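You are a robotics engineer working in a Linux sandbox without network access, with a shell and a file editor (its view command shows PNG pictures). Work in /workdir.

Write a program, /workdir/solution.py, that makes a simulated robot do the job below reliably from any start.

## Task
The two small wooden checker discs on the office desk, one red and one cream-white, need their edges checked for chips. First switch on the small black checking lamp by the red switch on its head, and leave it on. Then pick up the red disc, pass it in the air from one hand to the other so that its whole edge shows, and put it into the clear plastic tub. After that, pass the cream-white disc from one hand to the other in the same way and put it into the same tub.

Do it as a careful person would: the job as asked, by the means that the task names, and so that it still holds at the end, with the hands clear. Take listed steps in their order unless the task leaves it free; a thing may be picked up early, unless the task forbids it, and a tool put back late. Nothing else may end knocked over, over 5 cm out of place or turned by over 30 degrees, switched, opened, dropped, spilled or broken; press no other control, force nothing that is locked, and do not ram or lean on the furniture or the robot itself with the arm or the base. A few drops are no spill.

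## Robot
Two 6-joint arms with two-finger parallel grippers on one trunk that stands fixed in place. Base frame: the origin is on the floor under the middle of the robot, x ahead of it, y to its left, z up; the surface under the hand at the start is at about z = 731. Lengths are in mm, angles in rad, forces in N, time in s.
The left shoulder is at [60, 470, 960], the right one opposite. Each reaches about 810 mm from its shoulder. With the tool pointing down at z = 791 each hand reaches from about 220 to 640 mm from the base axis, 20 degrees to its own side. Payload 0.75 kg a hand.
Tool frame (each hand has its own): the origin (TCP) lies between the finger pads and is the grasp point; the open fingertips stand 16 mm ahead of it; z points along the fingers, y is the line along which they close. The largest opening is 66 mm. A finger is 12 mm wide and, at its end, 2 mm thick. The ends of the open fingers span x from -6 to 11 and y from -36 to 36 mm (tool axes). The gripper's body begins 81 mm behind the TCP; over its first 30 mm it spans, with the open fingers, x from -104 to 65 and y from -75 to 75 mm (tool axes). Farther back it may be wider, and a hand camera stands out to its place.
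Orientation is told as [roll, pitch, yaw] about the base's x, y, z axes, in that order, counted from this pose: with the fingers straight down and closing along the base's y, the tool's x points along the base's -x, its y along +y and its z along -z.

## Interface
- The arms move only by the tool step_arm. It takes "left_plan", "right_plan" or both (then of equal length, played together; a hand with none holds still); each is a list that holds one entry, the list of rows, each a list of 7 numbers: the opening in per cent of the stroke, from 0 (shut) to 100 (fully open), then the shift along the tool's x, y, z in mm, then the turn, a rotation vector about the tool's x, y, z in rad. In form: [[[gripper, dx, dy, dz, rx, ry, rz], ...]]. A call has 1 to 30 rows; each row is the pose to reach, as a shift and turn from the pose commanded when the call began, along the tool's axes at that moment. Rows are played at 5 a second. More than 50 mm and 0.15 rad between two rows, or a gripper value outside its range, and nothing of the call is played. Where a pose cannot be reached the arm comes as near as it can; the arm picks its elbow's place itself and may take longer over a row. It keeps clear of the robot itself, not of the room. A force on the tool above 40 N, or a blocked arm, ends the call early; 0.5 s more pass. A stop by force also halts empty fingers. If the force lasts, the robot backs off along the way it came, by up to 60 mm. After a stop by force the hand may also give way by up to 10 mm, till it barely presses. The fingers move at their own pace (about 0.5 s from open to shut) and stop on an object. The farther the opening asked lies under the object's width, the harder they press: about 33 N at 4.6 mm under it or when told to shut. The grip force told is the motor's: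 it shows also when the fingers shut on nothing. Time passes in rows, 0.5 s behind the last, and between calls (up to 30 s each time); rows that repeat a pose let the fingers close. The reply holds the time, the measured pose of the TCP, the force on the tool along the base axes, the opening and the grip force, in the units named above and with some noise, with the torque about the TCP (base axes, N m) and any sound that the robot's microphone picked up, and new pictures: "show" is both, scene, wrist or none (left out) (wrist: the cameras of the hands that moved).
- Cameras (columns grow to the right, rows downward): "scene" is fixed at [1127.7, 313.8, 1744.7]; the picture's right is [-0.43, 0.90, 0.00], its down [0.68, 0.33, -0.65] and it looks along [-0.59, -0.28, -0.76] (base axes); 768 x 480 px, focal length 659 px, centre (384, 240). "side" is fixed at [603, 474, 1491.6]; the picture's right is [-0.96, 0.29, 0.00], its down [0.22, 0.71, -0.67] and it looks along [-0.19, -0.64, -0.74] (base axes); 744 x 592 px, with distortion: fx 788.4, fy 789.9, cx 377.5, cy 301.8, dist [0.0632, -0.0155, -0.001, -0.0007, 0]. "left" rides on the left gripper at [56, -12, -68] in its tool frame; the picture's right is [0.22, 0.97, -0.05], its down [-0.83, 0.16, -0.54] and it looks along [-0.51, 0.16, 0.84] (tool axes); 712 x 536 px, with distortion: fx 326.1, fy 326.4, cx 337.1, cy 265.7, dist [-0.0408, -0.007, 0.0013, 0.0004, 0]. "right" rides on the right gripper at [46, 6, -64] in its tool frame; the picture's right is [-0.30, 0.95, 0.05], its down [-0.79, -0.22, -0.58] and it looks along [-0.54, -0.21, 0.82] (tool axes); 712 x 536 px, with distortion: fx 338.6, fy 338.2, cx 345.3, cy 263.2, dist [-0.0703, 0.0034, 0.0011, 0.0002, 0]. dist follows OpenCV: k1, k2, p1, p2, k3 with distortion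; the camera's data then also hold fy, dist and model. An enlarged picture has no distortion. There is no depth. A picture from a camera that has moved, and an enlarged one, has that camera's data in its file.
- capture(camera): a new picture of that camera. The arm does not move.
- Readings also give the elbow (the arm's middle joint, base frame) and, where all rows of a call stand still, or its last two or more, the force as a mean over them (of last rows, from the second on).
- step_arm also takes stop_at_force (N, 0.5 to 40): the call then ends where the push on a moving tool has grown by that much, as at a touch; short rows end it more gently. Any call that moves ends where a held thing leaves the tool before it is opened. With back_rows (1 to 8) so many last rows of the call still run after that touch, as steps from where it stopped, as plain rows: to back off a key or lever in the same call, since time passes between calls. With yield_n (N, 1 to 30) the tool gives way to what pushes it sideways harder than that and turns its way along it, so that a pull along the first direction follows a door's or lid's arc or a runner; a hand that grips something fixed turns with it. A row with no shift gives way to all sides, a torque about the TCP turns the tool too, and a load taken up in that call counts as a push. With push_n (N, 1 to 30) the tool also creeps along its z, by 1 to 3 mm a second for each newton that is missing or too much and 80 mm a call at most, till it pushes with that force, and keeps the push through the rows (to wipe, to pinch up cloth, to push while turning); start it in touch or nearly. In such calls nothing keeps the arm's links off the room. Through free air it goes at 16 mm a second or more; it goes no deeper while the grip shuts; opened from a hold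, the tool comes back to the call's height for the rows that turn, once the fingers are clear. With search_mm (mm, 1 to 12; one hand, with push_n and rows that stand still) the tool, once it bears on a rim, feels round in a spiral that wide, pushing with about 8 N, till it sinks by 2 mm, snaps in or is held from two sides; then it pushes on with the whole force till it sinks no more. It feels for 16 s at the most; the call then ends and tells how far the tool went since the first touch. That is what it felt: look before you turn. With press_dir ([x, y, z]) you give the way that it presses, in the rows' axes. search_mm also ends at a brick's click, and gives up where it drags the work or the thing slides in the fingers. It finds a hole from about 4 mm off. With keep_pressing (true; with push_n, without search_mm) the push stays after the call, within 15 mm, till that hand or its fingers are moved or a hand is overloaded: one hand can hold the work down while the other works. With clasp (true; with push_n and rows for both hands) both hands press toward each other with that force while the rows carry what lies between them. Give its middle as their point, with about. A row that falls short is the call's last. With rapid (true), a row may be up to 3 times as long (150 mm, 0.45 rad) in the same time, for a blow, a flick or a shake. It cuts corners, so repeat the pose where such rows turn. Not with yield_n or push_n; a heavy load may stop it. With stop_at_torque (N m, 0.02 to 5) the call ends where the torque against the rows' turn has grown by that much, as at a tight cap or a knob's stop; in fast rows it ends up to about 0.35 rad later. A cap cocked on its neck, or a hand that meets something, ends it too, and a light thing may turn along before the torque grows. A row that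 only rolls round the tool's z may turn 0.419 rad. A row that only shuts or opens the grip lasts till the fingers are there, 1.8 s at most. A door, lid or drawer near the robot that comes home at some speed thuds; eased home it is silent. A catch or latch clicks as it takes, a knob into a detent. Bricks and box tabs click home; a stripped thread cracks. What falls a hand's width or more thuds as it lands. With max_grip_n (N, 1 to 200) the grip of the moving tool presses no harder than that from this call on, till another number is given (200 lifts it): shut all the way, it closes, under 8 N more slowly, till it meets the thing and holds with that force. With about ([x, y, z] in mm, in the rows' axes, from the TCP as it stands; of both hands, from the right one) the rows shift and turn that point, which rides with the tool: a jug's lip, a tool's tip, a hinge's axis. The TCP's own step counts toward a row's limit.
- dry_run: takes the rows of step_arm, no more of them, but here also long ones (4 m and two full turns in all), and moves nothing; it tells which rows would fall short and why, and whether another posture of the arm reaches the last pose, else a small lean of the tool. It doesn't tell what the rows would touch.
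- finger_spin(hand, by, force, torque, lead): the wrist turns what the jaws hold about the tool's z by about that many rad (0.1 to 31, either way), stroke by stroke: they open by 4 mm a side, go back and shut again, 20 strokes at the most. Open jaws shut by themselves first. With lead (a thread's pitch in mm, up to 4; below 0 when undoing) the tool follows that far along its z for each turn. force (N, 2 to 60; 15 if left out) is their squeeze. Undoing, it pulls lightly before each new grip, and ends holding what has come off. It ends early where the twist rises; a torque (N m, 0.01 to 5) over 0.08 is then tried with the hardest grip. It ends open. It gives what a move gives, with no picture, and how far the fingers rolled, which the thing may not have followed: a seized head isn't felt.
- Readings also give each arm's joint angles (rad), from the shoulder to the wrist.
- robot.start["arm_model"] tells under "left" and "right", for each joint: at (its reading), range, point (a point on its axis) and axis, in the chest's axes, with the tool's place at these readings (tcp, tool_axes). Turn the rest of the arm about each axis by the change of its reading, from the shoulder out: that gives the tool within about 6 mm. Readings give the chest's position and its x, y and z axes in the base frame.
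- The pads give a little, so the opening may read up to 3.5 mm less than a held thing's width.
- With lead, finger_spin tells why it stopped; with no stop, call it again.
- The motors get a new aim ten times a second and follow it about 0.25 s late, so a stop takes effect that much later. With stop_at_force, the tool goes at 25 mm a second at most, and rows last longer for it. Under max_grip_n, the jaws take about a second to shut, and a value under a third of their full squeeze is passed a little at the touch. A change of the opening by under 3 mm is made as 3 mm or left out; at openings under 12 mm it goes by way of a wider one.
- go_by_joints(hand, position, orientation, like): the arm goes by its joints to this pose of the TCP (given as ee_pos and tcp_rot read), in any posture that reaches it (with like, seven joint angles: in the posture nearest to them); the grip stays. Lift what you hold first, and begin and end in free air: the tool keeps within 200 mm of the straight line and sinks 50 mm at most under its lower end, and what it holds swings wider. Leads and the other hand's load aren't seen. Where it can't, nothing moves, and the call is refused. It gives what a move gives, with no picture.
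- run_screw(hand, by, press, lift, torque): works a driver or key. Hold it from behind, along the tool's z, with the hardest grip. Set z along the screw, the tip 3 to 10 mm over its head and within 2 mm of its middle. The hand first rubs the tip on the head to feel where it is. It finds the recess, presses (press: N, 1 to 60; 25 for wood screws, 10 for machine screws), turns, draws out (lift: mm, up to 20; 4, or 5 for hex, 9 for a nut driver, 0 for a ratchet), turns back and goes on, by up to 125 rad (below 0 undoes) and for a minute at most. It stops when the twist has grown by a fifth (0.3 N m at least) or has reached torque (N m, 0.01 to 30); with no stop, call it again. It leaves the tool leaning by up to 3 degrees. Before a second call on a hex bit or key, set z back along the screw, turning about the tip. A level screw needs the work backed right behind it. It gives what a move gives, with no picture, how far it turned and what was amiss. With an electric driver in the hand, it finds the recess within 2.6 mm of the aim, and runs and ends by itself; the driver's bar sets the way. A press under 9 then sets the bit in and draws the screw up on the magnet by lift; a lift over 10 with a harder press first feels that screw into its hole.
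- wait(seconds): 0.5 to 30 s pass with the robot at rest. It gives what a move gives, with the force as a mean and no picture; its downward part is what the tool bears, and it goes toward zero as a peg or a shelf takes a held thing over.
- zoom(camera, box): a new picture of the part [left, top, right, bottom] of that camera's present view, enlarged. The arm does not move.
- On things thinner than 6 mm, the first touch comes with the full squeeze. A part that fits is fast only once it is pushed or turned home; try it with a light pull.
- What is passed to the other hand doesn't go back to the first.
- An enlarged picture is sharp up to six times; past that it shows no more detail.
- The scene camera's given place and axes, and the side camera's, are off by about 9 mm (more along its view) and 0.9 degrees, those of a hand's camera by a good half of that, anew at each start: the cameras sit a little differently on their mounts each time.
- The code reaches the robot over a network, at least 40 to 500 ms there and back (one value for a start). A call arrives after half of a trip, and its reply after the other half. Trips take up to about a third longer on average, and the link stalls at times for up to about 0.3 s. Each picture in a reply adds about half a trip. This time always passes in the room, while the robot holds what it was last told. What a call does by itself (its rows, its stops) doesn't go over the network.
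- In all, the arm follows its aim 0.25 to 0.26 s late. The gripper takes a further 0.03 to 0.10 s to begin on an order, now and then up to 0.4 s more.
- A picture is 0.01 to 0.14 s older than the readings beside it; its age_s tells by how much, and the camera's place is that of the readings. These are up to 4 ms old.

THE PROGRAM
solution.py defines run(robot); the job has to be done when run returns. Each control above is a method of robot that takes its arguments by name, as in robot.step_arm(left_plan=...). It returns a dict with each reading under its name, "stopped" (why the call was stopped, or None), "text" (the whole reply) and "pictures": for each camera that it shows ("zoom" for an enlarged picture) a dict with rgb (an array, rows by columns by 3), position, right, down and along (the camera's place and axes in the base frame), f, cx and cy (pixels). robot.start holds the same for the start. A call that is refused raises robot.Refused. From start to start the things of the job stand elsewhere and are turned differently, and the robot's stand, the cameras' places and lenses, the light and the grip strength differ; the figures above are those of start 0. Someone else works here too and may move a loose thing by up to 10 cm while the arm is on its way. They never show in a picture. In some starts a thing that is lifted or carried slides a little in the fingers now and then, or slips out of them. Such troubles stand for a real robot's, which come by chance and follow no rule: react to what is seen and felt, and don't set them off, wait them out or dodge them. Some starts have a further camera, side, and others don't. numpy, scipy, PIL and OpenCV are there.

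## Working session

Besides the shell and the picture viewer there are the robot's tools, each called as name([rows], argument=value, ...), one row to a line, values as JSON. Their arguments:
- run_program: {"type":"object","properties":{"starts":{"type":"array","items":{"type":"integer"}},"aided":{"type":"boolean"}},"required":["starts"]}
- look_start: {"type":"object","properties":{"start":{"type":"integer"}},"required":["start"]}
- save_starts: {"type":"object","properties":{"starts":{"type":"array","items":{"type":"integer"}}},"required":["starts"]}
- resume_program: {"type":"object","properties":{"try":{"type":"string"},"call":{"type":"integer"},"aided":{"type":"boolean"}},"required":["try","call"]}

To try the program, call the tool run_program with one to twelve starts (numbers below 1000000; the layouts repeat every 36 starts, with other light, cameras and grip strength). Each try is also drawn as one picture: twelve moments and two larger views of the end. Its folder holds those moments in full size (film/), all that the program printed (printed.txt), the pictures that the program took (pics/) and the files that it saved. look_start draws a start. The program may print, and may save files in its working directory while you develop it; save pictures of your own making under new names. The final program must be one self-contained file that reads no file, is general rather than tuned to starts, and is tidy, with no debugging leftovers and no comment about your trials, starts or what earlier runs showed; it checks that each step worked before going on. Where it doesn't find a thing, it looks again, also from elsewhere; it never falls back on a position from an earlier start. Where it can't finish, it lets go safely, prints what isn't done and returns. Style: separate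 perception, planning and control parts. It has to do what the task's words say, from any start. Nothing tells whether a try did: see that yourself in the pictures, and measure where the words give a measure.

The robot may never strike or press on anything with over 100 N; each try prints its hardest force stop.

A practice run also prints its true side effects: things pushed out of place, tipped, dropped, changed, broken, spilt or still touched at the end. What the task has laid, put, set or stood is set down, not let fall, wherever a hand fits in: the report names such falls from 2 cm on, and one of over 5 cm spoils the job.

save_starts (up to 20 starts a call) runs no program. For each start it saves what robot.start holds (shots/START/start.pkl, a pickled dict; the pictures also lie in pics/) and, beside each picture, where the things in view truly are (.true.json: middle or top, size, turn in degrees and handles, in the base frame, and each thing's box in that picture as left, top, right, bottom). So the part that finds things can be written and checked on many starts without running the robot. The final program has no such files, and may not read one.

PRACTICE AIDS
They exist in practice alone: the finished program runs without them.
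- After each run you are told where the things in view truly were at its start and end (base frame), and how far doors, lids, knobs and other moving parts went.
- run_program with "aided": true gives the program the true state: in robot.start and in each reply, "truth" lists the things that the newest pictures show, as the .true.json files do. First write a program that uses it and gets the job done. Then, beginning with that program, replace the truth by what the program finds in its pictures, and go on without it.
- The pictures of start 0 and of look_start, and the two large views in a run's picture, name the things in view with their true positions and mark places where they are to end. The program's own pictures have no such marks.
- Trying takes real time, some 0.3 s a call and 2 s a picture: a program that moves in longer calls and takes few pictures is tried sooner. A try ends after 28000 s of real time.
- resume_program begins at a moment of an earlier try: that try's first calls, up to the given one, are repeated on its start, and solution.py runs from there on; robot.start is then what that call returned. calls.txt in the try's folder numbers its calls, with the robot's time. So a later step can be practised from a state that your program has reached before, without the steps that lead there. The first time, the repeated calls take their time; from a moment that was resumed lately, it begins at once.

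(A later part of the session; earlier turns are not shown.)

```bash
cd /workdir && cat dev/p1_vision.py
```

```text
# ======================================================================================
# Perception: pictures and outlines
# ======================================================================================

def redness(rgb):
    return (rgb[..., 0] - np.maximum(rgb[..., 1], rgb[..., 2])) / (rgb[..., 0] + 15)


FEATURES = {
    "red": lambda rgb: (rgb[..., 0] - 1.5 * rgb[..., 1]) / 150,
    "white": lambda rgb: np.stack([np.log(np.clip(rgb[..., 1], 50, 200) + 10), (rgb[..., 1] - rgb[..., 2]) / 50]),
    "dark": lambda rgb: -np.log(rgb[..., 0] + 15),
    "milky": lambda rgb: np.stack([np.log(rgb[..., 2] + 30), 4 * np.log((rgb[..., 1] + 20) / (rgb[..., 0] + 20))]),
    "neutral": lambda rgb: 3 * (rgb[..., 2] - rgb[..., 0]) / (rgb[..., 2] + rgb[..., 0] + 30),
}


def given_pose(picture):
    axes = np.array([picture["right"], picture["down"], picture["along"]]).T
    return Pose(picture["position"], Rotation.from_matrix(axes).as_matrix())


class View:
    """A picture with its camera; from a hand's camera also with that arm's joints and finger gap."""

    def __init__(self, picture, hand=None, joints=None, gap=None):
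        self.rgb = np.ascontiguousarray(picture["rgb"], np.uint8)
        self.pose = given_pose(picture)
        self.focal = np.array([picture["f"], picture.get("fy", picture["f"])], float)
        self.centre = np.array([picture["cx"], picture["cy"]], float) - 0.5
        self.distortion = np.array(picture.get("dist", np.zeros(5)), float)
        self.size = np.array(self.rgb.shape[1::-1])
        self.hand, self.joints, self.gap = hand, joints, gap
        self.occluders = []
        self._features = {}

    def project(self, points, pose=None):
        """Pixels of the points; those far outside the field of view land far outside the picture."""
        p = (pose or self.pose).local(points)
        depth = np.maximum(p[..., 2], 1e-3)
        x, y = p[..., 0] / depth, p[..., 1] / depth
        k1, k2, p1, p2, k3 = self.distortion
        r2 = np.minimum(x * x + y * y, 3.5)
        radial = 1 + r2 * (k1 + r2 * (k2 + r2 * k3)) + (r2 < 3.5) * 2 * (p1 * y + p2 * x)
        bent = np.stack([x * radial + p2 * r2, y * radial + p1 * r2], axis=-1)
        return np.clip(bent * self.focal + self.centre, -1e4, 1e4)

    def local_rays(self, pixels):
        flat = ((np.asarray(pixels, float) - self.centre) / self.focal).reshape(-1, 1, 2)
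        flat = cv2.undistortPointsIter(flat, np.eye(3), self.distortion, None, None, (cv2.TERM_CRITERIA_COUNT, 20, 0))
        return unit(np.c_[flat.reshape(-1, 2), np.ones(len(flat))])

    def on_level(self, pixel, z):
        """The point at this height that the pixel shows; None if the ray does not get there."""
        return self.on_level_along(self.local_rays(pixel)[0], z)

    def on_level_along(self, local_ray, z):
        ray = self.pose.axes @ local_ray
        length = (z - self.pose.position[2]) / (ray[2] + 1e-9)
        return self.pose.position + ray * length if 20 < length < 3000 else None

    def inside(self, pixels, border=3):
        return ((pixels > border) & (pixels < self.size - 1 - border)).all(axis=-1)

    def shows(self, points, occluders=()):
        seen = self.inside(self.project(points))
        for body in [*self.occluders, *occluders]:
            seen &= ~body.hides(self.pose.position, points)
        return seen

    def pixels_per_mm(self, point):
        return self.focal[0] / max(self.pose.local(point)[2], 1.0)

    def feature(self, name):
        if name not in self._features:
            self._features[name] = FEATURES[name](cv2.GaussianBlur(self.rgb.astype(np.float32), (0, 0), 0.8))
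        return self._features[name]


def sample(image, pixels):
    return map_coordinates(image, [pixels[..., 1], pixels[..., 0]], order=1, mode="nearest")


def contrast(image, pixels, normals, reach=1.5):
    """How much higher the image is just inside an outline than just outside it; of several layers, the most."""
    if image.ndim == 3:
        return np.max([contrast(layer, pixels, normals, reach) for layer in image], axis=0)
    return sample(image, pixels - reach * normals) - sample(image, pixels + reach * normals)


def find_edges(image, pixels, normals, reach):
    """The steepest fall of the image along each outward normal: its offset in pixels and its height."""
    offsets = np.arange(-reach, reach + 0.01, 0.25)
    steps = contrast(image, pixels[:, None] + offsets[:, None] * normals[:, None], normals[:, None], 1.0)
    best = (steps * (1 - 0.3 * (offsets / reach) ** 2)).argmax(axis=1)
    return offsets[best], steps[np.arange(len(best)), best]


class Outline:
    """Even samples of the visible outline of a convex body in a view."""

    COUNT = 48

    def __init__(self, view, points, occluders=()):
        projected = view.project(points)
        hull = cv2.convexHull(projected.astype(np.float32), returnPoints=False).ravel()
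        sides = projected[np.roll(hull, -1)] - projected[hull]
        lengths = np.linalg.norm(sides, axis=1) + 1e-9
        along = (np.arange(self.COUNT) + 0.5) / self.COUNT * lengths.sum()
        side = np.searchsorted(lengths.cumsum(), along)
        rest = (lengths.cumsum()[side] - along) / lengths[side]
        mix = np.zeros((self.COUNT, len(points)))
        mix[np.arange(self.COUNT), hull[side]] += rest
        mix[np.arange(self.COUNT), np.roll(hull, -1)[side]] += 1 - rest
        seen = view.shows(mix @ points, occluders) & (view.pose.local(points)[:, 2].min() > 15)
        self.view, self.mix = view, mix[seen]
        self.pixels = view.project(self.mix @ points)
        self.normals = unit(np.c_[sides[side, 1], -sides[side, 0]])[seen]

    def lock(self, feature, reach, least):
        """Keep the samples that have an edge of at least this height within reach, and move them onto it."""
        if len(self.mix):
            offsets, heights = find_edges(self.view.feature(feature), self.pixels, self.normals, reach)
            found = (heights > least) & (np.abs(offsets) < reach)
            self.pixels = (self.pixels + offsets[:, None] * self.normals)[found]
            self.mix, self.normals = self.mix[found], self.normals[found]
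        return self

    def misfit(self, points):
        return ((self.view.project(self.mix @ points) - self.pixels) * self.normals).sum(axis=1)


OutlineFit = namedtuple("OutlineFit", "values visible matched")


def fit_outlines(views, bodies, guess, spread, feature, least, reaches, occluders=()):
    """Adjust the values until the convex bodies(values) lie on the edges in the views.

    The reaches (mm) narrow the search for edges. The result also tells which share of the outlines was in view,
    and which share of that lies on an edge.
    """
    values = np.array(guess, float)
    for reach in reaches:
        outlines = [(index, Outline(view, body, occluders).lock(
                        feature, np.clip(reach * view.pixels_per_mm(body.mean(axis=0)), 2, 30), least))
                    for view in views for index, body in enumerate(bodies(values))]

        def misfit(trial, outlines=outlines):
            placed = bodies(trial)
            return np.concatenate([outline.misfit(placed[index]) for index, outline in outlines])

        values = robust_fit(misfit, values, guess, spread, (2 + 2 * reach, 1 + reach / 2, 1))
    outlines = [(body, Outline(view, body, occluders)) for view in views for body in bodies(values)]
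    visible = sum(len(outline.mix) for _, outline in outlines)
    matched = sum(len(outline.lock(feature, 1.25 + 0.5 * outline.view.pixels_per_mm(body.mean(axis=0)), least).mix)
                  for body, outline in outlines)
    return OutlineFit(values, visible / (Outline.COUNT * len(outlines)), matched / max(visible, 1))


# ======================================================================================
# Perception: calibration of the arms from their own pictures
# ======================================================================================

def finger_edges():
    """Points on the outline of the open fingers as their camera sees it, and the outline's directions there."""
    points, directions = [], []
    for side in (1, -1):
        tip = finger_section(FULL_GAP, side, 0)
        back, belly = finger_section(FULL_GAP, side, 35)[1], finger_section(FULL_GAP, side, 50)[2]
        for start, end, count in ((tip[2], tip[0], 6), (tip[1], back, 12), (belly, tip[2], 12)):
            points += [start + share * (end - start) for share in np.linspace(0.12, 0.88, count)]
            directions += [side * unit(end - start)] * count
    return np.array(points), np.array(directions)


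class FingerSighting:
    """Where a hand's camera sees its open fingers, which fixes the camera's place on the hand."""

    def __init__(self, views, model):
        self.view = views[0]
        self.points, self.directions = finger_edges()
        image = np.mean([view.feature("dark") for view in views], axis=0)

        def mount(values):
            return model.with_errors(np.r_[np.zeros(9), values]).mount

        def edge_strength(values):
            pixels, normals = self._outline(mount(values))
            return sum(np.clip(contrast(image, pixels, normals, reach), 0, 0.6).sum() for reach in (4, 10))

        steps = np.arange(-15.0, 16.0, 3.0)
        self.values = max((np.r_[shift, 0, 0, 0] for shift in itertools.product(steps, steps[1:-1], steps)),
                          key=edge_strength)
        for reach in (14, 7, 3):
            pixels, self.normals = self._outline(mount(self.values))
            offsets, heights = find_edges(image, pixels, self.normals, reach)
            self.pixels = pixels + offsets[:, None] * self.normals
            self.found = (heights > 0.1) & self.view.inside(self.pixels)
            self.values = robust_fit(lambda values: self.misfit(mount(values)), self.values, np.zeros(6),
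                                     ArmModel.SPREAD[9:], (reach, reach / 3, 1))

    def _outline(self, mount):
        pixels = self.view.project(self.points, mount)
        along = unit(self.view.project(self.points + 0.1 * self.directions, mount) - pixels)
        return pixels, np.c_[along[:, 1], -along[:, 0]]

    def misfit(self, mount):
        return ((self.view.project(self.points, mount) - self.pixels) * self.normals).sum(axis=1)[self.found]


class GrainMarks:
    """Recognisable spots of the desk's wood grain in a view, found in a plan of the desk at a pixel per mm."""

    HALF_SIDE = 300

    def __init__(self, view, middle, desk_z):
        self.view = view
        span = np.arange(-self.HALF_SIDE, self.HALF_SIDE, dtype=float)
        x, y = np.meshgrid(middle[0] + span, middle[1] + span)
        pixels = view.project(np.dstack([x, y, np.full_like(x, desk_z)])).astype(np.float32)
        blur = max(0.7, 0.45 * view.focal[0] / max(view.pose.position[2] - desk_z, 60))
        plan = cv2.remap(cv2.GaussianBlur(view.rgb, (0, 0), blur), pixels, None, cv2.INTER_LINEAR).astype(np.float32)
        warm = ((plan[..., 0] > 1.08 * plan[..., 2]) & (plan[..., 0] > 45)).astype(np.uint8)
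        mask = cv2.erode(cv2.morphologyEx(warm, cv2.MORPH_CLOSE, np.ones((5, 5))), np.ones((13, 13)))
        light = np.log(plan.sum(axis=2) + 10)
        grain = np.clip((light - cv2.GaussianBlur(light, (0, 0), 8)) * 700 + 128, 0, 255).astype(np.uint8)
        spots, self.descriptors = cv2.SIFT_create(2500, contrastThreshold=0.01, edgeThreshold=15).detectAndCompute(
            grain, mask)
        points = np.array([[*(spot.pt + middle[:2] - self.HALF_SIDE), desk_z] for spot in spots]).reshape(-1, 3)
        seen = view.shows(points)
        self.rays = unit(view.pose.local(points[seen]))
        self.descriptors = self.descriptors[seen] if len(spots) else None

    def on_desk(self, desk_z):
        rays = self.rays @ self.view.pose.axes.T
        return self.view.pose.position[:2] + rays[:, :2] * (desk_z - self.view.pose.position[2]) / rays[:, 2:]

    def shared_with(self, other, desk_z, slack):
        """Indices (own, other's) of up to 30 spots that both views show, no more than slack apart on the desk."""
        if min(len(self.rays), len(other.rays)) < 15:
            return [], []
        pairs = np.array([(best.queryIdx, best.trainIdx)
                          for best, second in cv2.BFMatcher().knnMatch(self.descriptors, other.descriptors, k=2)
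                          if best.distance < 0.8 * second.distance], int).reshape(-1, 2)
        here, there = self.on_desk(desk_z)[pairs[:, 0]], other.on_desk(desk_z)[pairs[:, 1]]
        near = np.linalg.norm(here - there, axis=1) < slack
        if near.sum() < 12:
            return [], []
        _, agree = cv2.findHomography(here[near], there[near], cv2.RANSAC, 1.5)
        pairs = pairs[near][agree.ravel() > 0]
        if len(pairs) < 12:
            return [], []
        return pairs[::len(pairs) // 30 + 1].T


class Calibration:
    """Finds both arms' errors and the desk's height by making all hand views of the wood grain agree."""

    def __init__(self, given_mounts):
        self.models = {hand: ArmModel(hand, given_mounts[hand]) for hand in HANDS}
        self.desk_z = NOMINAL_DESK_Z
        self.fingers, self.marks, self.links = {}, [], []

    def place(self, view):
        """Give a hand view the camera's true pose and the fingers that stand in its way."""
        model = self.models[view.hand]
        view.pose = model.camera(view.joints)
        view.occluders = finger_bodies(model.tool(view.joints).shifted(-unit(view.pose.axes[:, 1])), view.gap - 1)
        return view

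    def survey(self, views, middle):
        """Calibrate from views with open fingers; tells for each hand how many matched spots bear the result out."""
        for hand in HANDS:
            own = [view for view in views if view.hand == hand]
            self.fingers[hand] = FingerSighting(own, self.models[hand])
            self.models[hand] = self.models[hand].with_errors(np.r_[np.zeros(9), self.fingers[hand].values])
        self.marks = [GrainMarks(self.place(view), middle, self.desk_z) for view in views]
        for slack, widths in ((110, (40, 20, 10, 5, 3, 2, 1, 1)), (8, (3, 3, 2, 2, 1, 1))):
            self.links = []
            for first, second in itertools.combinations(range(len(views)), 2):
                self._link(second, first, slack)
            self._solve(widths)
        return {hand: self._support(hand) for hand in HANDS}

    def bare_desk(self):
        """The middle of the stretch of bare desk that the survey saw."""
        spots = [self.marks[link[0]].view.on_level_along(np.array(link[2:5]), self.desk_z) for link in self.links]
        return np.median([spot for spot in spots if spot is not None], axis=0)

    def _link(self, first, second, slack):
        own, others = self.marks[first].shared_with(self.marks[second], self.desk_z, slack)
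        self.links += [(first, second, *self.marks[first].rays[a], *self.marks[second].rays[b])
                       for a, b in zip(own, others)]

    def _link_misfit(self, links, models, desk_z):
        """By how much (about in pixels) the second view of each spot misses where the first one puts it."""
        cameras = [models[marks.view.hand].camera(marks.view.joints) for marks in self.marks]
        eyes, axes = np.array([c.position for c in cameras]), np.array([c.axes for c in cameras])
        first, second = links[:, 0].astype(int), links[:, 1].astype(int)
        rays = np.einsum("nij,nj->ni", axes[first], links[:, 2:5])
        spots = eyes[first] + rays * ((desk_z - eyes[first, 2]) / rays[:, 2])[:, None]
        return 300 * (unit(spots - eyes[second]) - np.einsum("nij,nj->ni", axes[second], links[:, 5:8]))

    def _support(self, hand):
        links = np.array([link for link in self.links
                          if hand in (self.marks[link[0]].view.hand, self.marks[link[1]].view.hand)]).reshape(-1, 8)
        return int((np.linalg.norm(self._link_misfit(links, self.models, self.desk_z), axis=1) < 1.5).sum())

    def _solve(self, widths):
        links = np.array(self.links).reshape(-1, 8)

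        def unpack(values):
            return {hand: self.models[hand].with_errors(errors)
                    for hand, errors in zip(HANDS, values[:-1].reshape(2, -1))}, values[-1]

        def misfit(values):
            models, desk_z = unpack(values)
            parts = [0.5 * self._link_misfit(links, models, desk_z).ravel()]
            for hand, sighting in self.fingers.items():
                joints = sighting.view.joints
                parts.append(sighting.misfit(models[hand].mount))
                parts.append((models[hand].tool(joints).position - ideal_tool(hand, joints).position) / 5)
            return np.concatenate(parts)

        guess = np.r_[self.models["left"].errors, self.models["right"].errors, self.desk_z]
        prior = np.r_[np.zeros(len(guess) - 1), NOMINAL_DESK_Z]
        spread = np.r_[ArmModel.SPREAD, ArmModel.SPREAD, 10]
        models, self.desk_z = unpack(robust_fit(misfit, guess, prior, spread, widths))
        self.models.update(models)
        for marks in self.marks:
            self.place(marks.view)
```

```bash
cd /workdir && cat dev/p2_things.py
```

```text
# ======================================================================================
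# Perception: the things of the job
# ======================================================================================

Blob = namedtuple("Blob", "pixel area")
Sighting = namedtuple("Sighting", "thing score")


def colour_blobs(view, colour):
    """Compact patches that are redder, or whiter, than what is round them."""
    rgb = cv2.GaussianBlur(view.rgb.astype(np.float32), (0, 0), 0.8)
    if colour == "red":
        image, thresholds = redness(rgb), (0.62, 0.54, 0.47, 0.41, 0.35, 0.28)
    else:
        image, thresholds = rgb[..., :2].min(axis=2), (235, 220, 200, 180, 160, 135, 110, 90)
    blobs = []
    for threshold in thresholds:
        mask = cv2.morphologyEx((image > threshold).astype(np.uint8), cv2.MORPH_CLOSE, np.ones((3, 3)))
        for contour in cv2.findContours(mask, cv2.RETR_LIST, cv2.CHAIN_APPROX_SIMPLE)[0]:
            area = -cv2.contourArea(contour, oriented=True)
            if area < 8:
                continue
            moments = cv2.moments(cv2.convexHull(contour))
            pixel = np.array([moments["m10"], moments["m01"]]) / moments["m00"]
            if area > 0.7 * moments["m00"]:
                blobs.append(Blob(pixel, area + cv2.arcLength(contour, True) / 2))
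    return blobs


def outline_area(view, points):
    return cv2.contourArea(cv2.convexHull(view.project(points).astype(np.float32))) + 1e-6


def within_reach(point):
    return point is not None and point[0] > 150 and min(
        np.linalg.norm(level(point - SHOULDER[hand])) for hand in HANDS) < 900


def distinct(sightings, spacing):
    """The best sightings first, without those that repeat a better one."""
    kept = []
    for sighting in sorted(sightings, key=lambda s: -s.score):
        if all(np.linalg.norm(sighting.thing.position - k.thing.position) > spacing for k in kept):
            kept.append(sighting)
    return kept


def colour_share(view, disc, occluders=()):
    """Which share of the disc's visible part has the disc's colour."""
    points = disc.pose.place(np.vstack([ring(share * disc.radius, 0, 12) for share in (0.3, 0.55, 0.8)]))
    points = points[view.shows(points, occluders)]
    if len(points) < 6:
        return 0.0
    columns, rows = view.project(points).round().astype(int).T
    rgb = view.rgb[rows, columns].astype(float)
    if disc.colour == "red":
        return np.mean((redness(rgb) > 0.33) & (rgb[:, 1] - rgb[:, 2] < 0.3 * (rgb[:, 0] - rgb[:, 2])))
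    return np.mean((rgb[:, 1] > 110) & (np.abs(rgb[:, 0] / (rgb[:, 1] + 1) - 1.04) < 0.2)
                   & (rgb[:, 2] > 0.55 * rgb[:, 1]))


def fit_lying_disc(views, disc, radius_spread, occluders=()):
    """Fit the place and the radius of a disc that lies flat."""
    def lying(values):
        return Disc(disc.colour, Pose([values[0], values[1], disc.position[2]]), values[2])

    fit = fit_outlines(views, lambda values: [lying(values).points()], [*disc.position[:2], disc.radius],
                       (10, 10, radius_spread), disc.colour, 0.08, (7, 3, 1.5), occluders)
    found = lying(fit.values)
    plausible = fit.visible > 0.4 and abs(found.radius - Disc.RADIUS) < 3
    colour = np.mean([colour_share(view, found, occluders) for view in views])
    return Sighting(found, plausible * fit.matched * min(1.0, colour + 0.2))


def find_lying_discs(view, colour, surface_z, radius=None, occluders=()):
    """Discs of this colour that lie on a surface at this height, best first."""
    seeds = []
    for blob in colour_blobs(view, colour):
        middle = view.on_level(blob.pixel, surface_z + Disc.THICKNESS / 2)
        if within_reach(middle):
            disc = Disc(colour, Pose(middle), radius or Disc.RADIUS)
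            fill = blob.area / outline_area(view, disc.points())
            if 0.4 < fill < 1.6:
                seeds.append(Sighting(disc, -abs(fill - 1)))
    sightings = [fit_lying_disc([view], seed.thing, 0.05 if radius else 1.5, occluders)
                 for seed in distinct(seeds, 6)[:12]]
    return distinct([s for s in sightings if s.score > 0.7], 15)


def lamp_likeness(view, lamp):
    """How well the lamp's outline parts its grey from the warm colours round it."""
    reach = 7 * view.pixels_per_mm(lamp.position)
    outlines = [Outline(view, part.points()) for part in lamp.parts]
    steps = np.concatenate([contrast(view.feature("neutral"), o.pixels, o.normals, reach) for o in outlines])
    return np.clip(steps / 0.3, -1, 1).sum() / (2 * Outline.COUNT)


def find_lamps(view, desk_z):
    """Lamps whose lever is one of the red patches in the view, best first."""
    middle = Lamp(np.zeros(3), 0).lever_points().mean(axis=0)
    levers = []
    for blob in colour_blobs(view, "red"):
        point = view.on_level(blob.pixel, desk_z + Lamp.PIVOT_HEIGHT + middle[2])
        if within_reach(point) and 70 < blob.area / view.pixels_per_mm(point) ** 2 < 700:
            levers.append(Sighting(Pose(point), float(sample(view.feature("red"), blob.pixel[None])[0])))
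    sightings = []
    for lever, _ in distinct(levers, 15)[:5]:
        toward_robot = heading(-lever.position) + np.radians(np.arange(-100, 101, 4))
        lamp = max((Lamp(lever.position - about_z(facing) @ middle, facing) for facing in toward_robot),
                   key=lambda candidate: lamp_likeness(view, candidate))
        sightings.append(Sighting(lamp, lamp_likeness(view, lamp)))
    return distinct([s for s in sightings if s.score > 0.2], 30)


def tub_likeness(view, feet, margin):
    """For tubs standing at these places: how well their outlines part something milky from its surround."""
    tub, outward = Tub(np.zeros(3)), ring(1.0, 0.0, 24)
    wall_normals = outward - UP * (tub.rim_radius - tub.foot_radius) / tub.height
    facing = ((view.pose.position - feet[:, None] - tub.foot(24)) * wall_normals).sum(axis=2) > 0
    points = feet[:, None] + np.where(facing[..., None], tub.foot(24), tub.rim(24))
    inner, outer = view.project(points - margin * outward), view.project(points + margin * outward)
    steps = contrast(view.feature("milky"), (outer + inner) / 2, (outer - inner) / 2, 1.0)
    return (np.clip(steps / 0.25, -1, 1) * view.inside(outer) * (sample(view.rgb[..., 1], inner) > 55)).mean(axis=1)


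def fit_tub(views, tub, scale_spread=0.03, occluders=()):
    def standing(values):
        return Tub([values[0], values[1], tub.position[2]], values[2])

    def bodies(values):
        return [np.vstack([standing(values).rim(), standing(values).foot()]), standing(values).rim()]

    fit = fit_outlines(views, bodies, [*tub.position[:2], tub.scale], (10, 10, scale_spread), "milky", 0.05,
                       (8, 5, 3, 1.5), occluders)
    plausible = fit.visible > 0.35 and 0.88 < fit.values[2] < 1.17
    return Sighting(standing(fit.values), plausible * fit.matched)


def find_tubs(view, desk_z, occluders=()):
    """Tubs that stand on the desk, best first."""
    feet = corners(np.arange(150, 950, 8), np.arange(-1000, 1100, 8), [desk_z])
    feet = feet[view.inside(view.project(feet + 30 * UP))]
    if not len(feet):
        return []
    likeness = tub_likeness(view, feet, 7)
    seeds = distinct([Sighting(Tub(feet[i]), likeness[i]) for i in np.argsort(-likeness)[:80]], 25)
    sightings = []
    for seed in seeds[:5]:
        tub, matched = fit_tub([view], seed.thing, occluders=occluders)
        sightings.append(Sighting(tub, (matched + tub_likeness(view, tub.position[None], 3)[0]) / 2))
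    return distinct([s for s in sightings if s.score > 0.5], 40)


def fit_lamp(views, lamp):
    """Fit the lamp's facing to its outline, then its place and the lever's angle to the lever's outline."""
    x, y, z = lamp.position
    facing = fit_outlines(views, lambda values: [part.points() for part in Lamp([*values[:2], z], values[2]).parts],
                          [x, y, lamp.facing], (3, 3, 0.05), "neutral", 0.1, (12, 8, 4)).values[2]
    fits = [fit_outlines(views, lambda values: [Lamp(values[:3], facing, values[3]).lever_points()],
                         [x, y, z, angle], (5, 5, 2, 0.03), "red", 0.12, (6, 3, 1.5),
                         [Convex(lamp.pose.place(corners(*Lamp.HEAD) - [3, 0, 0]))])
            for angle in (Lamp.OFF, Lamp.ON)]
    best = max(fits, key=lambda fit: fit.matched - abs(fit.values[2] - z) / 20)
    return Sighting(Lamp(best.values[:3], facing, best.values[3]), best.matched)


def fit_held_disc(views, tool, load, occluders):
    """Fit how a disc sits between this tool's fingers, where it can slide along the pads and swivel on them."""
    def held(values):
        return load.at(Pose(load.position + values[:3], turn(values[3:]) @ load.pose.axes))

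    fits = [fit_outlines(views, lambda values: [tool.place(held(values).points())], [0, 0, 0, 0, swivel, 0],
                         (4, 1, 4, 0.04, 0.25, 0.04), load.colour, 0.1, (7, 4, 2, 1), occluders)
            for swivel in (0, 0.45, -0.45)]
    best = max(fits, key=lambda fit: fit.matched - 0.1 * abs(fit.values[4]))
    return Sighting(held(best.values), best.matched * (best.visible > 0.2))


def agreed(sightings, spacing):
    """Merge sightings of the same thing from several views; their scores add up."""
    def total(best):
        return sum(s.score for s in sightings if np.linalg.norm(s.thing.position - best.thing.position) <= spacing)

    return distinct([Sighting(best.thing, total(best)) for best in distinct(sightings, spacing)], spacing)
```

```bash
cd /workdir && cat dev/p3_planning.py
```

```text
# ======================================================================================
# Planning: free ways
# ======================================================================================

def finger_points(gap):
    sections = np.array([finger_section(gap, side, depth) for side in (1, -1) for depth in np.linspace(0, 95, 24)])
    return np.vstack([sections.reshape(-1, 3), sections[:, 1::2].mean(axis=1)])


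def hand_spheres(model, gap, load=None):
    """Spheres that cover a hand and the disc it holds, in the tool's frame."""
    parts = [(finger_points(gap), 0), ([model.mount.position], 16),
             (corners((-14, 14), np.linspace(-60, 60, 7), [-96]), 21),
             ([(-80, 0, -125), (-45, 0, -130)], 30), (corners([0], [0], (-130, -165, -200)), 36)]
    if load:
        parts.append((load.points(16), 0))
    return Spheres(np.vstack([centres for centres, _ in parts]),
                   np.concatenate([np.full(len(centres), radius) for centres, radius in parts]))


def bearing(hand, point):
    return heading(point - SHOULDER[hand])


def strain(joints):
    """A cost that grows as the joints near their limits, most of all for a stretched elbow."""
    room = np.minimum(joints - JOINT_MIN, JOINT_MAX - joints)
    return float(np.clip(1 - room / [0.2, 0.1, 0.5, 1.2, 0.2, 0.8], 0, 1) @ [1, 1, 3, 1, 1, 1])


class Workspace:
    """One arm among the obstacles it has to keep clear of."""

    MARGIN = 30.0

    def __init__(self, model, gap, obstacles, load=None):
        self.model, self.hand, self.obstacles = model, model.hand, obstacles
        self.hand_spheres = hand_spheres(model, gap, load)

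    def tip(self, joints):
        return self.model.tool(joints).place(FINGERTIP)

    def body(self, joints):
        elbow, wrist, tool = self.model.links(joints)
        return Spheres(np.vstack([tool.place(self.hand_spheres.centres), np.linspace(wrist, elbow, 7)]),
                       np.r_[self.hand_spheres.radii, np.full(7, 40)])

    def clearance(self, joints):
        body = self.body(joints)
        return min((obstacle.distance(body.centres) - body.radii).min() for obstacle in self.obstacles)

    def with_tip_at(self, joints, point):
        """The posture with the same wrist joints that has the fingertips there, or as near as it can."""
        joints = joints.copy()
        for _ in range(12):
            tip = self.tip(joints)
            if np.linalg.norm(point - tip) < 0.1:
                break
            slopes = np.array([self.tip(joints + 1e-4 * step) - tip for step in np.eye(6)[:3]]) * 1e4
            change = np.linalg.solve(slopes @ slopes.T + 30 * np.eye(3), slopes @ (point - tip))
            joints[:3] += change / max(1, np.abs(change).max() / 0.3)
            joints[2] = max(joints[2], JOINT_MIN[2] - 0.05)
        return joints

    def line(self, start, goal):
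        """Postures that lead the fingertips straight from one posture to another; None if that can't be done."""
        first, last = self.tip(start), self.tip(goal)
        count = 2 + int(max(np.linalg.norm(last - first) / 15, np.abs(goal - start).max() / 0.12))
        points = np.linspace(first, last, count)
        path = np.array([self.with_tip_at(*step) for step in zip(np.linspace(start, goal, count), points)])
        on_line = all(np.linalg.norm(self.tip(joints) - point) < 3 for joints, point in zip(path, points))
        return list(path) if on_line and (path > JOINT_MIN - 0.06).all() and (path < JOINT_MAX + 0.03).all() else None

    def route(self, start, goal, lowest=0.0):
        """A free path between two postures that travels no lower than the given height."""
        ends = (self.tip(start), self.tip(goal))
        base = max(lowest, min(end[2] for end in ends))
        best, best_lack = None, self.MARGIN - 5
        for rise, draw_in in itertools.product((0, 35, 70, 130, 200, 270), (0, 50, 130, 250)):
            stops = [self.with_tip_at(joints, self._above(end, base + rise, draw_in))
                     for joints, end in zip((start, goal), ends)]
            legs = [self.line(*leg) for leg in zip([start, *stops], [*stops, goal])]
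            if all(legs):
                path = [start] + [joints for leg in legs for joints in leg[1:]]
                lack = self._lack_of_room(path)
                if lack <= 0:
                    return path
                if lack < best_lack - 2:
                    best, best_lack = path, lack
        if best is None:
            raise StepFailed(f"no free way for the {self.hand} hand")
        return best

    def _above(self, point, height, draw_in):
        outward = level(point - SHOULDER[self.hand])
        draw_in = np.clip(np.linalg.norm(outward) - 280, 0, draw_in)
        return point - draw_in * unit(outward) + UP * max(0, height - point[2])

    def _lack_of_room(self, path):
        """By how much the path falls short of the margin, which near its ends is only what those have."""
        room = np.array([self.clearance(joints) for joints in path])
        gone = np.r_[0, np.linalg.norm(np.diff([self.tip(joints) for joints in path], axis=0), axis=1).cumsum()]
        if room.min() < min(room[0] - 2, room[-1] - 2, 5):
            return np.inf
        wanted = np.minimum(self.MARGIN, np.minimum(room[0] + 0.15 * gone, room[-1] + 0.15 * (gone[-1] - gone)) - 3)
        return (wanted - room).max()


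# ======================================================================================
# Planning: postures for each step
# ======================================================================================

def cheapest(options):
    """The plan of the cheapest (cost, plan) pair; None if there is none."""
    return min(options, key=lambda option: option[0], default=(0, None))[1]


def crowding(room, wanted):
    """A cost for having less room than wanted."""
    return 10 * max(0.0, 1 - room / wanted) ** 2


def chain(model, tools, near=np.zeros(6)):
    """Postures for these tool poses, each close to the one before; None if there are none such."""
    postures = []
    for tool in tools:
        near = model.joints(tool, near)
        if near is None or (postures and np.abs(near - postures[-1]).max() > 1.2):
            return None
        postures.append(near)
    return postures


def parked_posture(model):
    inward = -0.45 * np.sign(SHOULDER[model.hand][1])
    tip = SHOULDER[model.hand] + about_z(inward) @ [200, 0, 60]
    return model.joints(tool_with_tip_at(tip, tool_axes(inward, 0.3)))


Viewpoint = namedtuple("Viewpoint", "back side height roll aim", defaults=(0.0, 0.3))


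def viewing_posture(space, target, viewpoint):
    """A posture in which the hand's camera sees the target past the fingers, close to the wished viewpoint.

    That tells how far the camera stands back toward the shoulder, aside and above, how it is rolled about
    its line of sight, and the angle between that line and the fingers.
    """
    radial = about_z(bearing(space.hand, target))
    for higher, farther in itertools.product((0, 50, 100, 150), (0, 30, -60, *range(60, 600, 40))):
        eye = target + radial @ [-viewpoint.back - farther, viewpoint.side, viewpoint.height + higher]
        sight = unit(target - eye)
        under = unit(np.cross(radial[:, 1], sight))
        axes = np.c_[under, np.cross(sight, under), sight] @ about_z(viewpoint.roll) @ about_y(viewpoint.aim)
        joints = space.model.joints(Pose(eye - axes @ space.model.mount.position, axes))
        if joints is not None and strain(joints) < 2 and space.clearance(joints) > space.MARGIN:
            return joints
    return None


Flip = namedtuple("Flip", "hand axes postures")


def flip_tools(lamp, axes):
    """Tool poses to flip the lever with shut fingers: standing off, under the lever, and having raised it."""
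    fingers = finger_points(0.0)
    tool = tool_with_tip_at(lamp.lever.pose.place([24, 0, -3.5]) + 6 * unit(level(axes[:, 2])), axes)

    def beneath(angle, room):
        lever = Lamp(lamp.position, lamp.facing, angle).lever
        rises = np.arange(-30, 45, 0.5)
        return tool.shifted(UP * next((rise for rise in rises
                                       if lever.distance(tool.place(fingers) + UP * rise).min() < room), 0))

    under = beneath(Lamp.OFF, 7.0)
    return [under.shifted(-55 * axes[:, 2]), under, beneath(Lamp.ON, 0.5)]


def plan_flip(spaces, lamp):
    """Which hand flips the lever, and from which side."""
    options = []
    for swing, tilt in itertools.product(np.radians(np.arange(-75, 76, 15)), np.radians([88, 80, 72, 64])):
        axes = tool_axes(lamp.facing + np.pi + swing, tilt)
        tools = flip_tools(lamp, axes)
        for space in spaces:
            postures = chain(space.model, tools)
            if postures:
                room = min(space.clearance(joints) for joints in postures)
                cost = strain(postures[1]) + crowding(room, 14) + abs(swing) + 4 * abs(tilt - np.radians(88))
                if room > 5:
                    options.append((cost, Flip(space.hand, axes, postures)))
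    return cheapest(options)


Grasp = namedtuple("Grasp", "axes postures")


def grasp_gap(disc):
    return 2 * disc.radius + 18


def grasp_tools(disc, axes, tip_height=0.5):
    """Tool poses over and round a lying disc; the fingertips' lowest corners end at this height over its foot."""
    rise = tip_height + TIP_HALF_WIDTH * abs(axes[2, 0]) - Disc.THICKNESS / 2
    tool = tool_with_tip_at(disc.position + rise * UP + 4 * level(axes[:, 2]), axes)
    return [tool.shifted(-40 * axes[:, 2]), tool]


def plan_grasp(space, disc, near):
    """How to take a lying disc by its edge; None if the hand can't."""
    options = []
    for swing, tilt in itertools.product(np.radians(np.arange(-120, 121, 15)), np.radians(np.arange(10, 46, 5))):
        axes = tool_axes(bearing(space.hand, disc.position) + swing, tilt)
        postures = chain(space.model, grasp_tools(disc, axes))
        if postures:
            room = min(space.clearance(joints) for joints in postures)
            cost = (strain(postures[1]) + crowding(room, 20) + abs(swing) + 4 * abs(tilt - np.radians(30))
                    + 0.2 * np.abs(postures[0] - near).sum())
            if room > 2:
                options.append((cost, Grasp(axes, postures)))
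    return cheapest(options)


def plan_slide(space, disc, toward):
    """Postures that shove a disc with one open finger toward a point: over it, round it, shoved, and off it."""
    shoulder, azimuth = SHOULDER[space.hand], bearing(space.hand, disc.position)
    angle = np.sign(bearing(space.hand, toward) - azimuth) / np.linalg.norm(level(disc.position - shoulder))
    options = []
    for tilt, length, slant in itertools.product(np.radians(np.arange(10, 61, 10)), (75, 45), (0, 0.4, -0.4, 0.8, -0.8)):
        axes = tool_axes(azimuth + slant, tilt)
        shift = about_z(slant) @ (about_z(angle * length) - np.eye(3)) @ (disc.position - shoulder)
        shoved = grasp_tools(disc.at(disc.pose.shifted(shift)), about_z(angle * length) @ axes, 2.0)
        postures = chain(space.model, grasp_tools(disc, axes, 2.0) + shoved[::-1])
        if postures:
            room = min(space.clearance(joints) for joints in [*postures, *np.linspace(*postures[1:3], 6)])
            cost = strain(postures[1]) + crowding(room, 20) + abs(tilt - 0.4) + 2 * abs(slant) - length / 50
            if room > 2:
                options.append((cost, Grasp(axes, postures)))
    return cheapest(options)


Handover = namedtuple("Handover", "giving taking side")


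def pinch_tools(giving_tool, load, side, standoffs):
    """Poses, this far back, from which the other hand pinches the faces of the disc that this tool holds."""
    normal = load.pose.axes[:, 2]
    inward = unit(np.cross(normal, [0, 1, 0]))
    axes = np.c_[np.cross(side * normal, inward), side * normal, inward]
    return [giving_tool @ tool_with_tip_at(load.position - (2.5 + back) * inward, axes) for back in standoffs]


def plan_handover(giver, taker, load, above):
    """Where and how the hands meet, as near as can be to the given point."""
    across = heading(SHOULDER[taker.hand] - SHOULDER[giver.hand])
    places = corners(np.arange(300, 601, 30), np.arange(-270, 271, 30), [above[2]])
    options = []
    for place in sorted(places, key=lambda p: np.linalg.norm(p - above)):
        detour = np.linalg.norm(place - above) / 40
        if options and detour > min(cost for cost, _ in options):
            break
        for swing, tilt, side in itertools.product((0, 0.3, -0.3, 0.6, -0.6), np.radians([45, 60, 75]), (1, -1)):
            axes = tool_axes(across + swing, tilt)
            tool = Pose(place - axes @ load.position, axes)
            giving, taking = giver.model.joints(tool), chain(taker.model, pinch_tools(tool, load, side, (75, 0)))
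            if giving is not None and taking:
                room = min(giver.clearance(giving), *(taker.clearance(joints) for joints in taking))
                cost = detour + strain(giving) + strain(taking[1]) + crowding(room, 40) + abs(tilt - np.radians(60))
                if room > 15:
                    options.append((cost + 0.5 * abs(swing), Handover(giving, taking[0], side)))
    return cheapest(options)


def release_gap(load):
    """An opening a little wider than the disc is between the fingers."""
    return np.ptp(load.points()[:, 1]) + 7


def plan_release(space, tub, contents, load):
    """Tool poses over the tub and in it that set the held disc down as low as can be; None if the hand can't."""
    azimuth = bearing(space.hand, tub.position)
    hand, disc = space.hand_spheres, load.points(16)

    def way_in(swing, tilt, roll, outward, aside, drop, lean):
        axes = tool_axes(azimuth + swing, tilt, roll)
        inside = level(tub.position + about_z(azimuth) @ [outward, aside, 0] - axes @ load.position)
        inside[2] = tub.floor_z + drop - (disc @ axes[2]).min()
        out = (UP + lean * level(axes[:, 2]) / axes[2, 2]) * (tub.height + 14 - drop)
        return [Pose(inside + out, axes), Pose(inside, axes)]

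    def cost(values):
        over, inside = way_in(*values)
        postures = chain(space.model, [over, inside])
        if postures is None:
            return 1000 - 100 * values[1]
        passing = np.linspace(inside.position, over.position, 6)[:, None] + hand.centres @ inside.axes.T
        wall = (tub.distance(passing.reshape(-1, 3)).reshape(6, -1) - hand.radii).min()
        beside = min((other.distance(passing[0]).min() for other in contents), default=np.inf)
        stays_on_edge = np.clip(1 - abs(inside.axes[2] @ load.pose.axes[:, 2]) / 0.4, 0, 0.5)
        return (values[5] / 4 + 2 * crowding(wall, 5.5) + crowding(beside, 5) + 2 * stays_on_edge
                + crowding(min(map(space.clearance, postures)), 15) + 0.3 * max(map(strain, postures)))

    bounds = [(-0.6, 0.6), (0, 1.1), (-2.9, 2.9), (-25, 28), (-25, 25), (2, 36), (0, 1.2)]
    best = differential_evolution(cost, bounds, popsize=10, maxiter=60, tol=0, seed=0, polish=False)
    return way_in(*best.x) if best.fun < 30 else None
```

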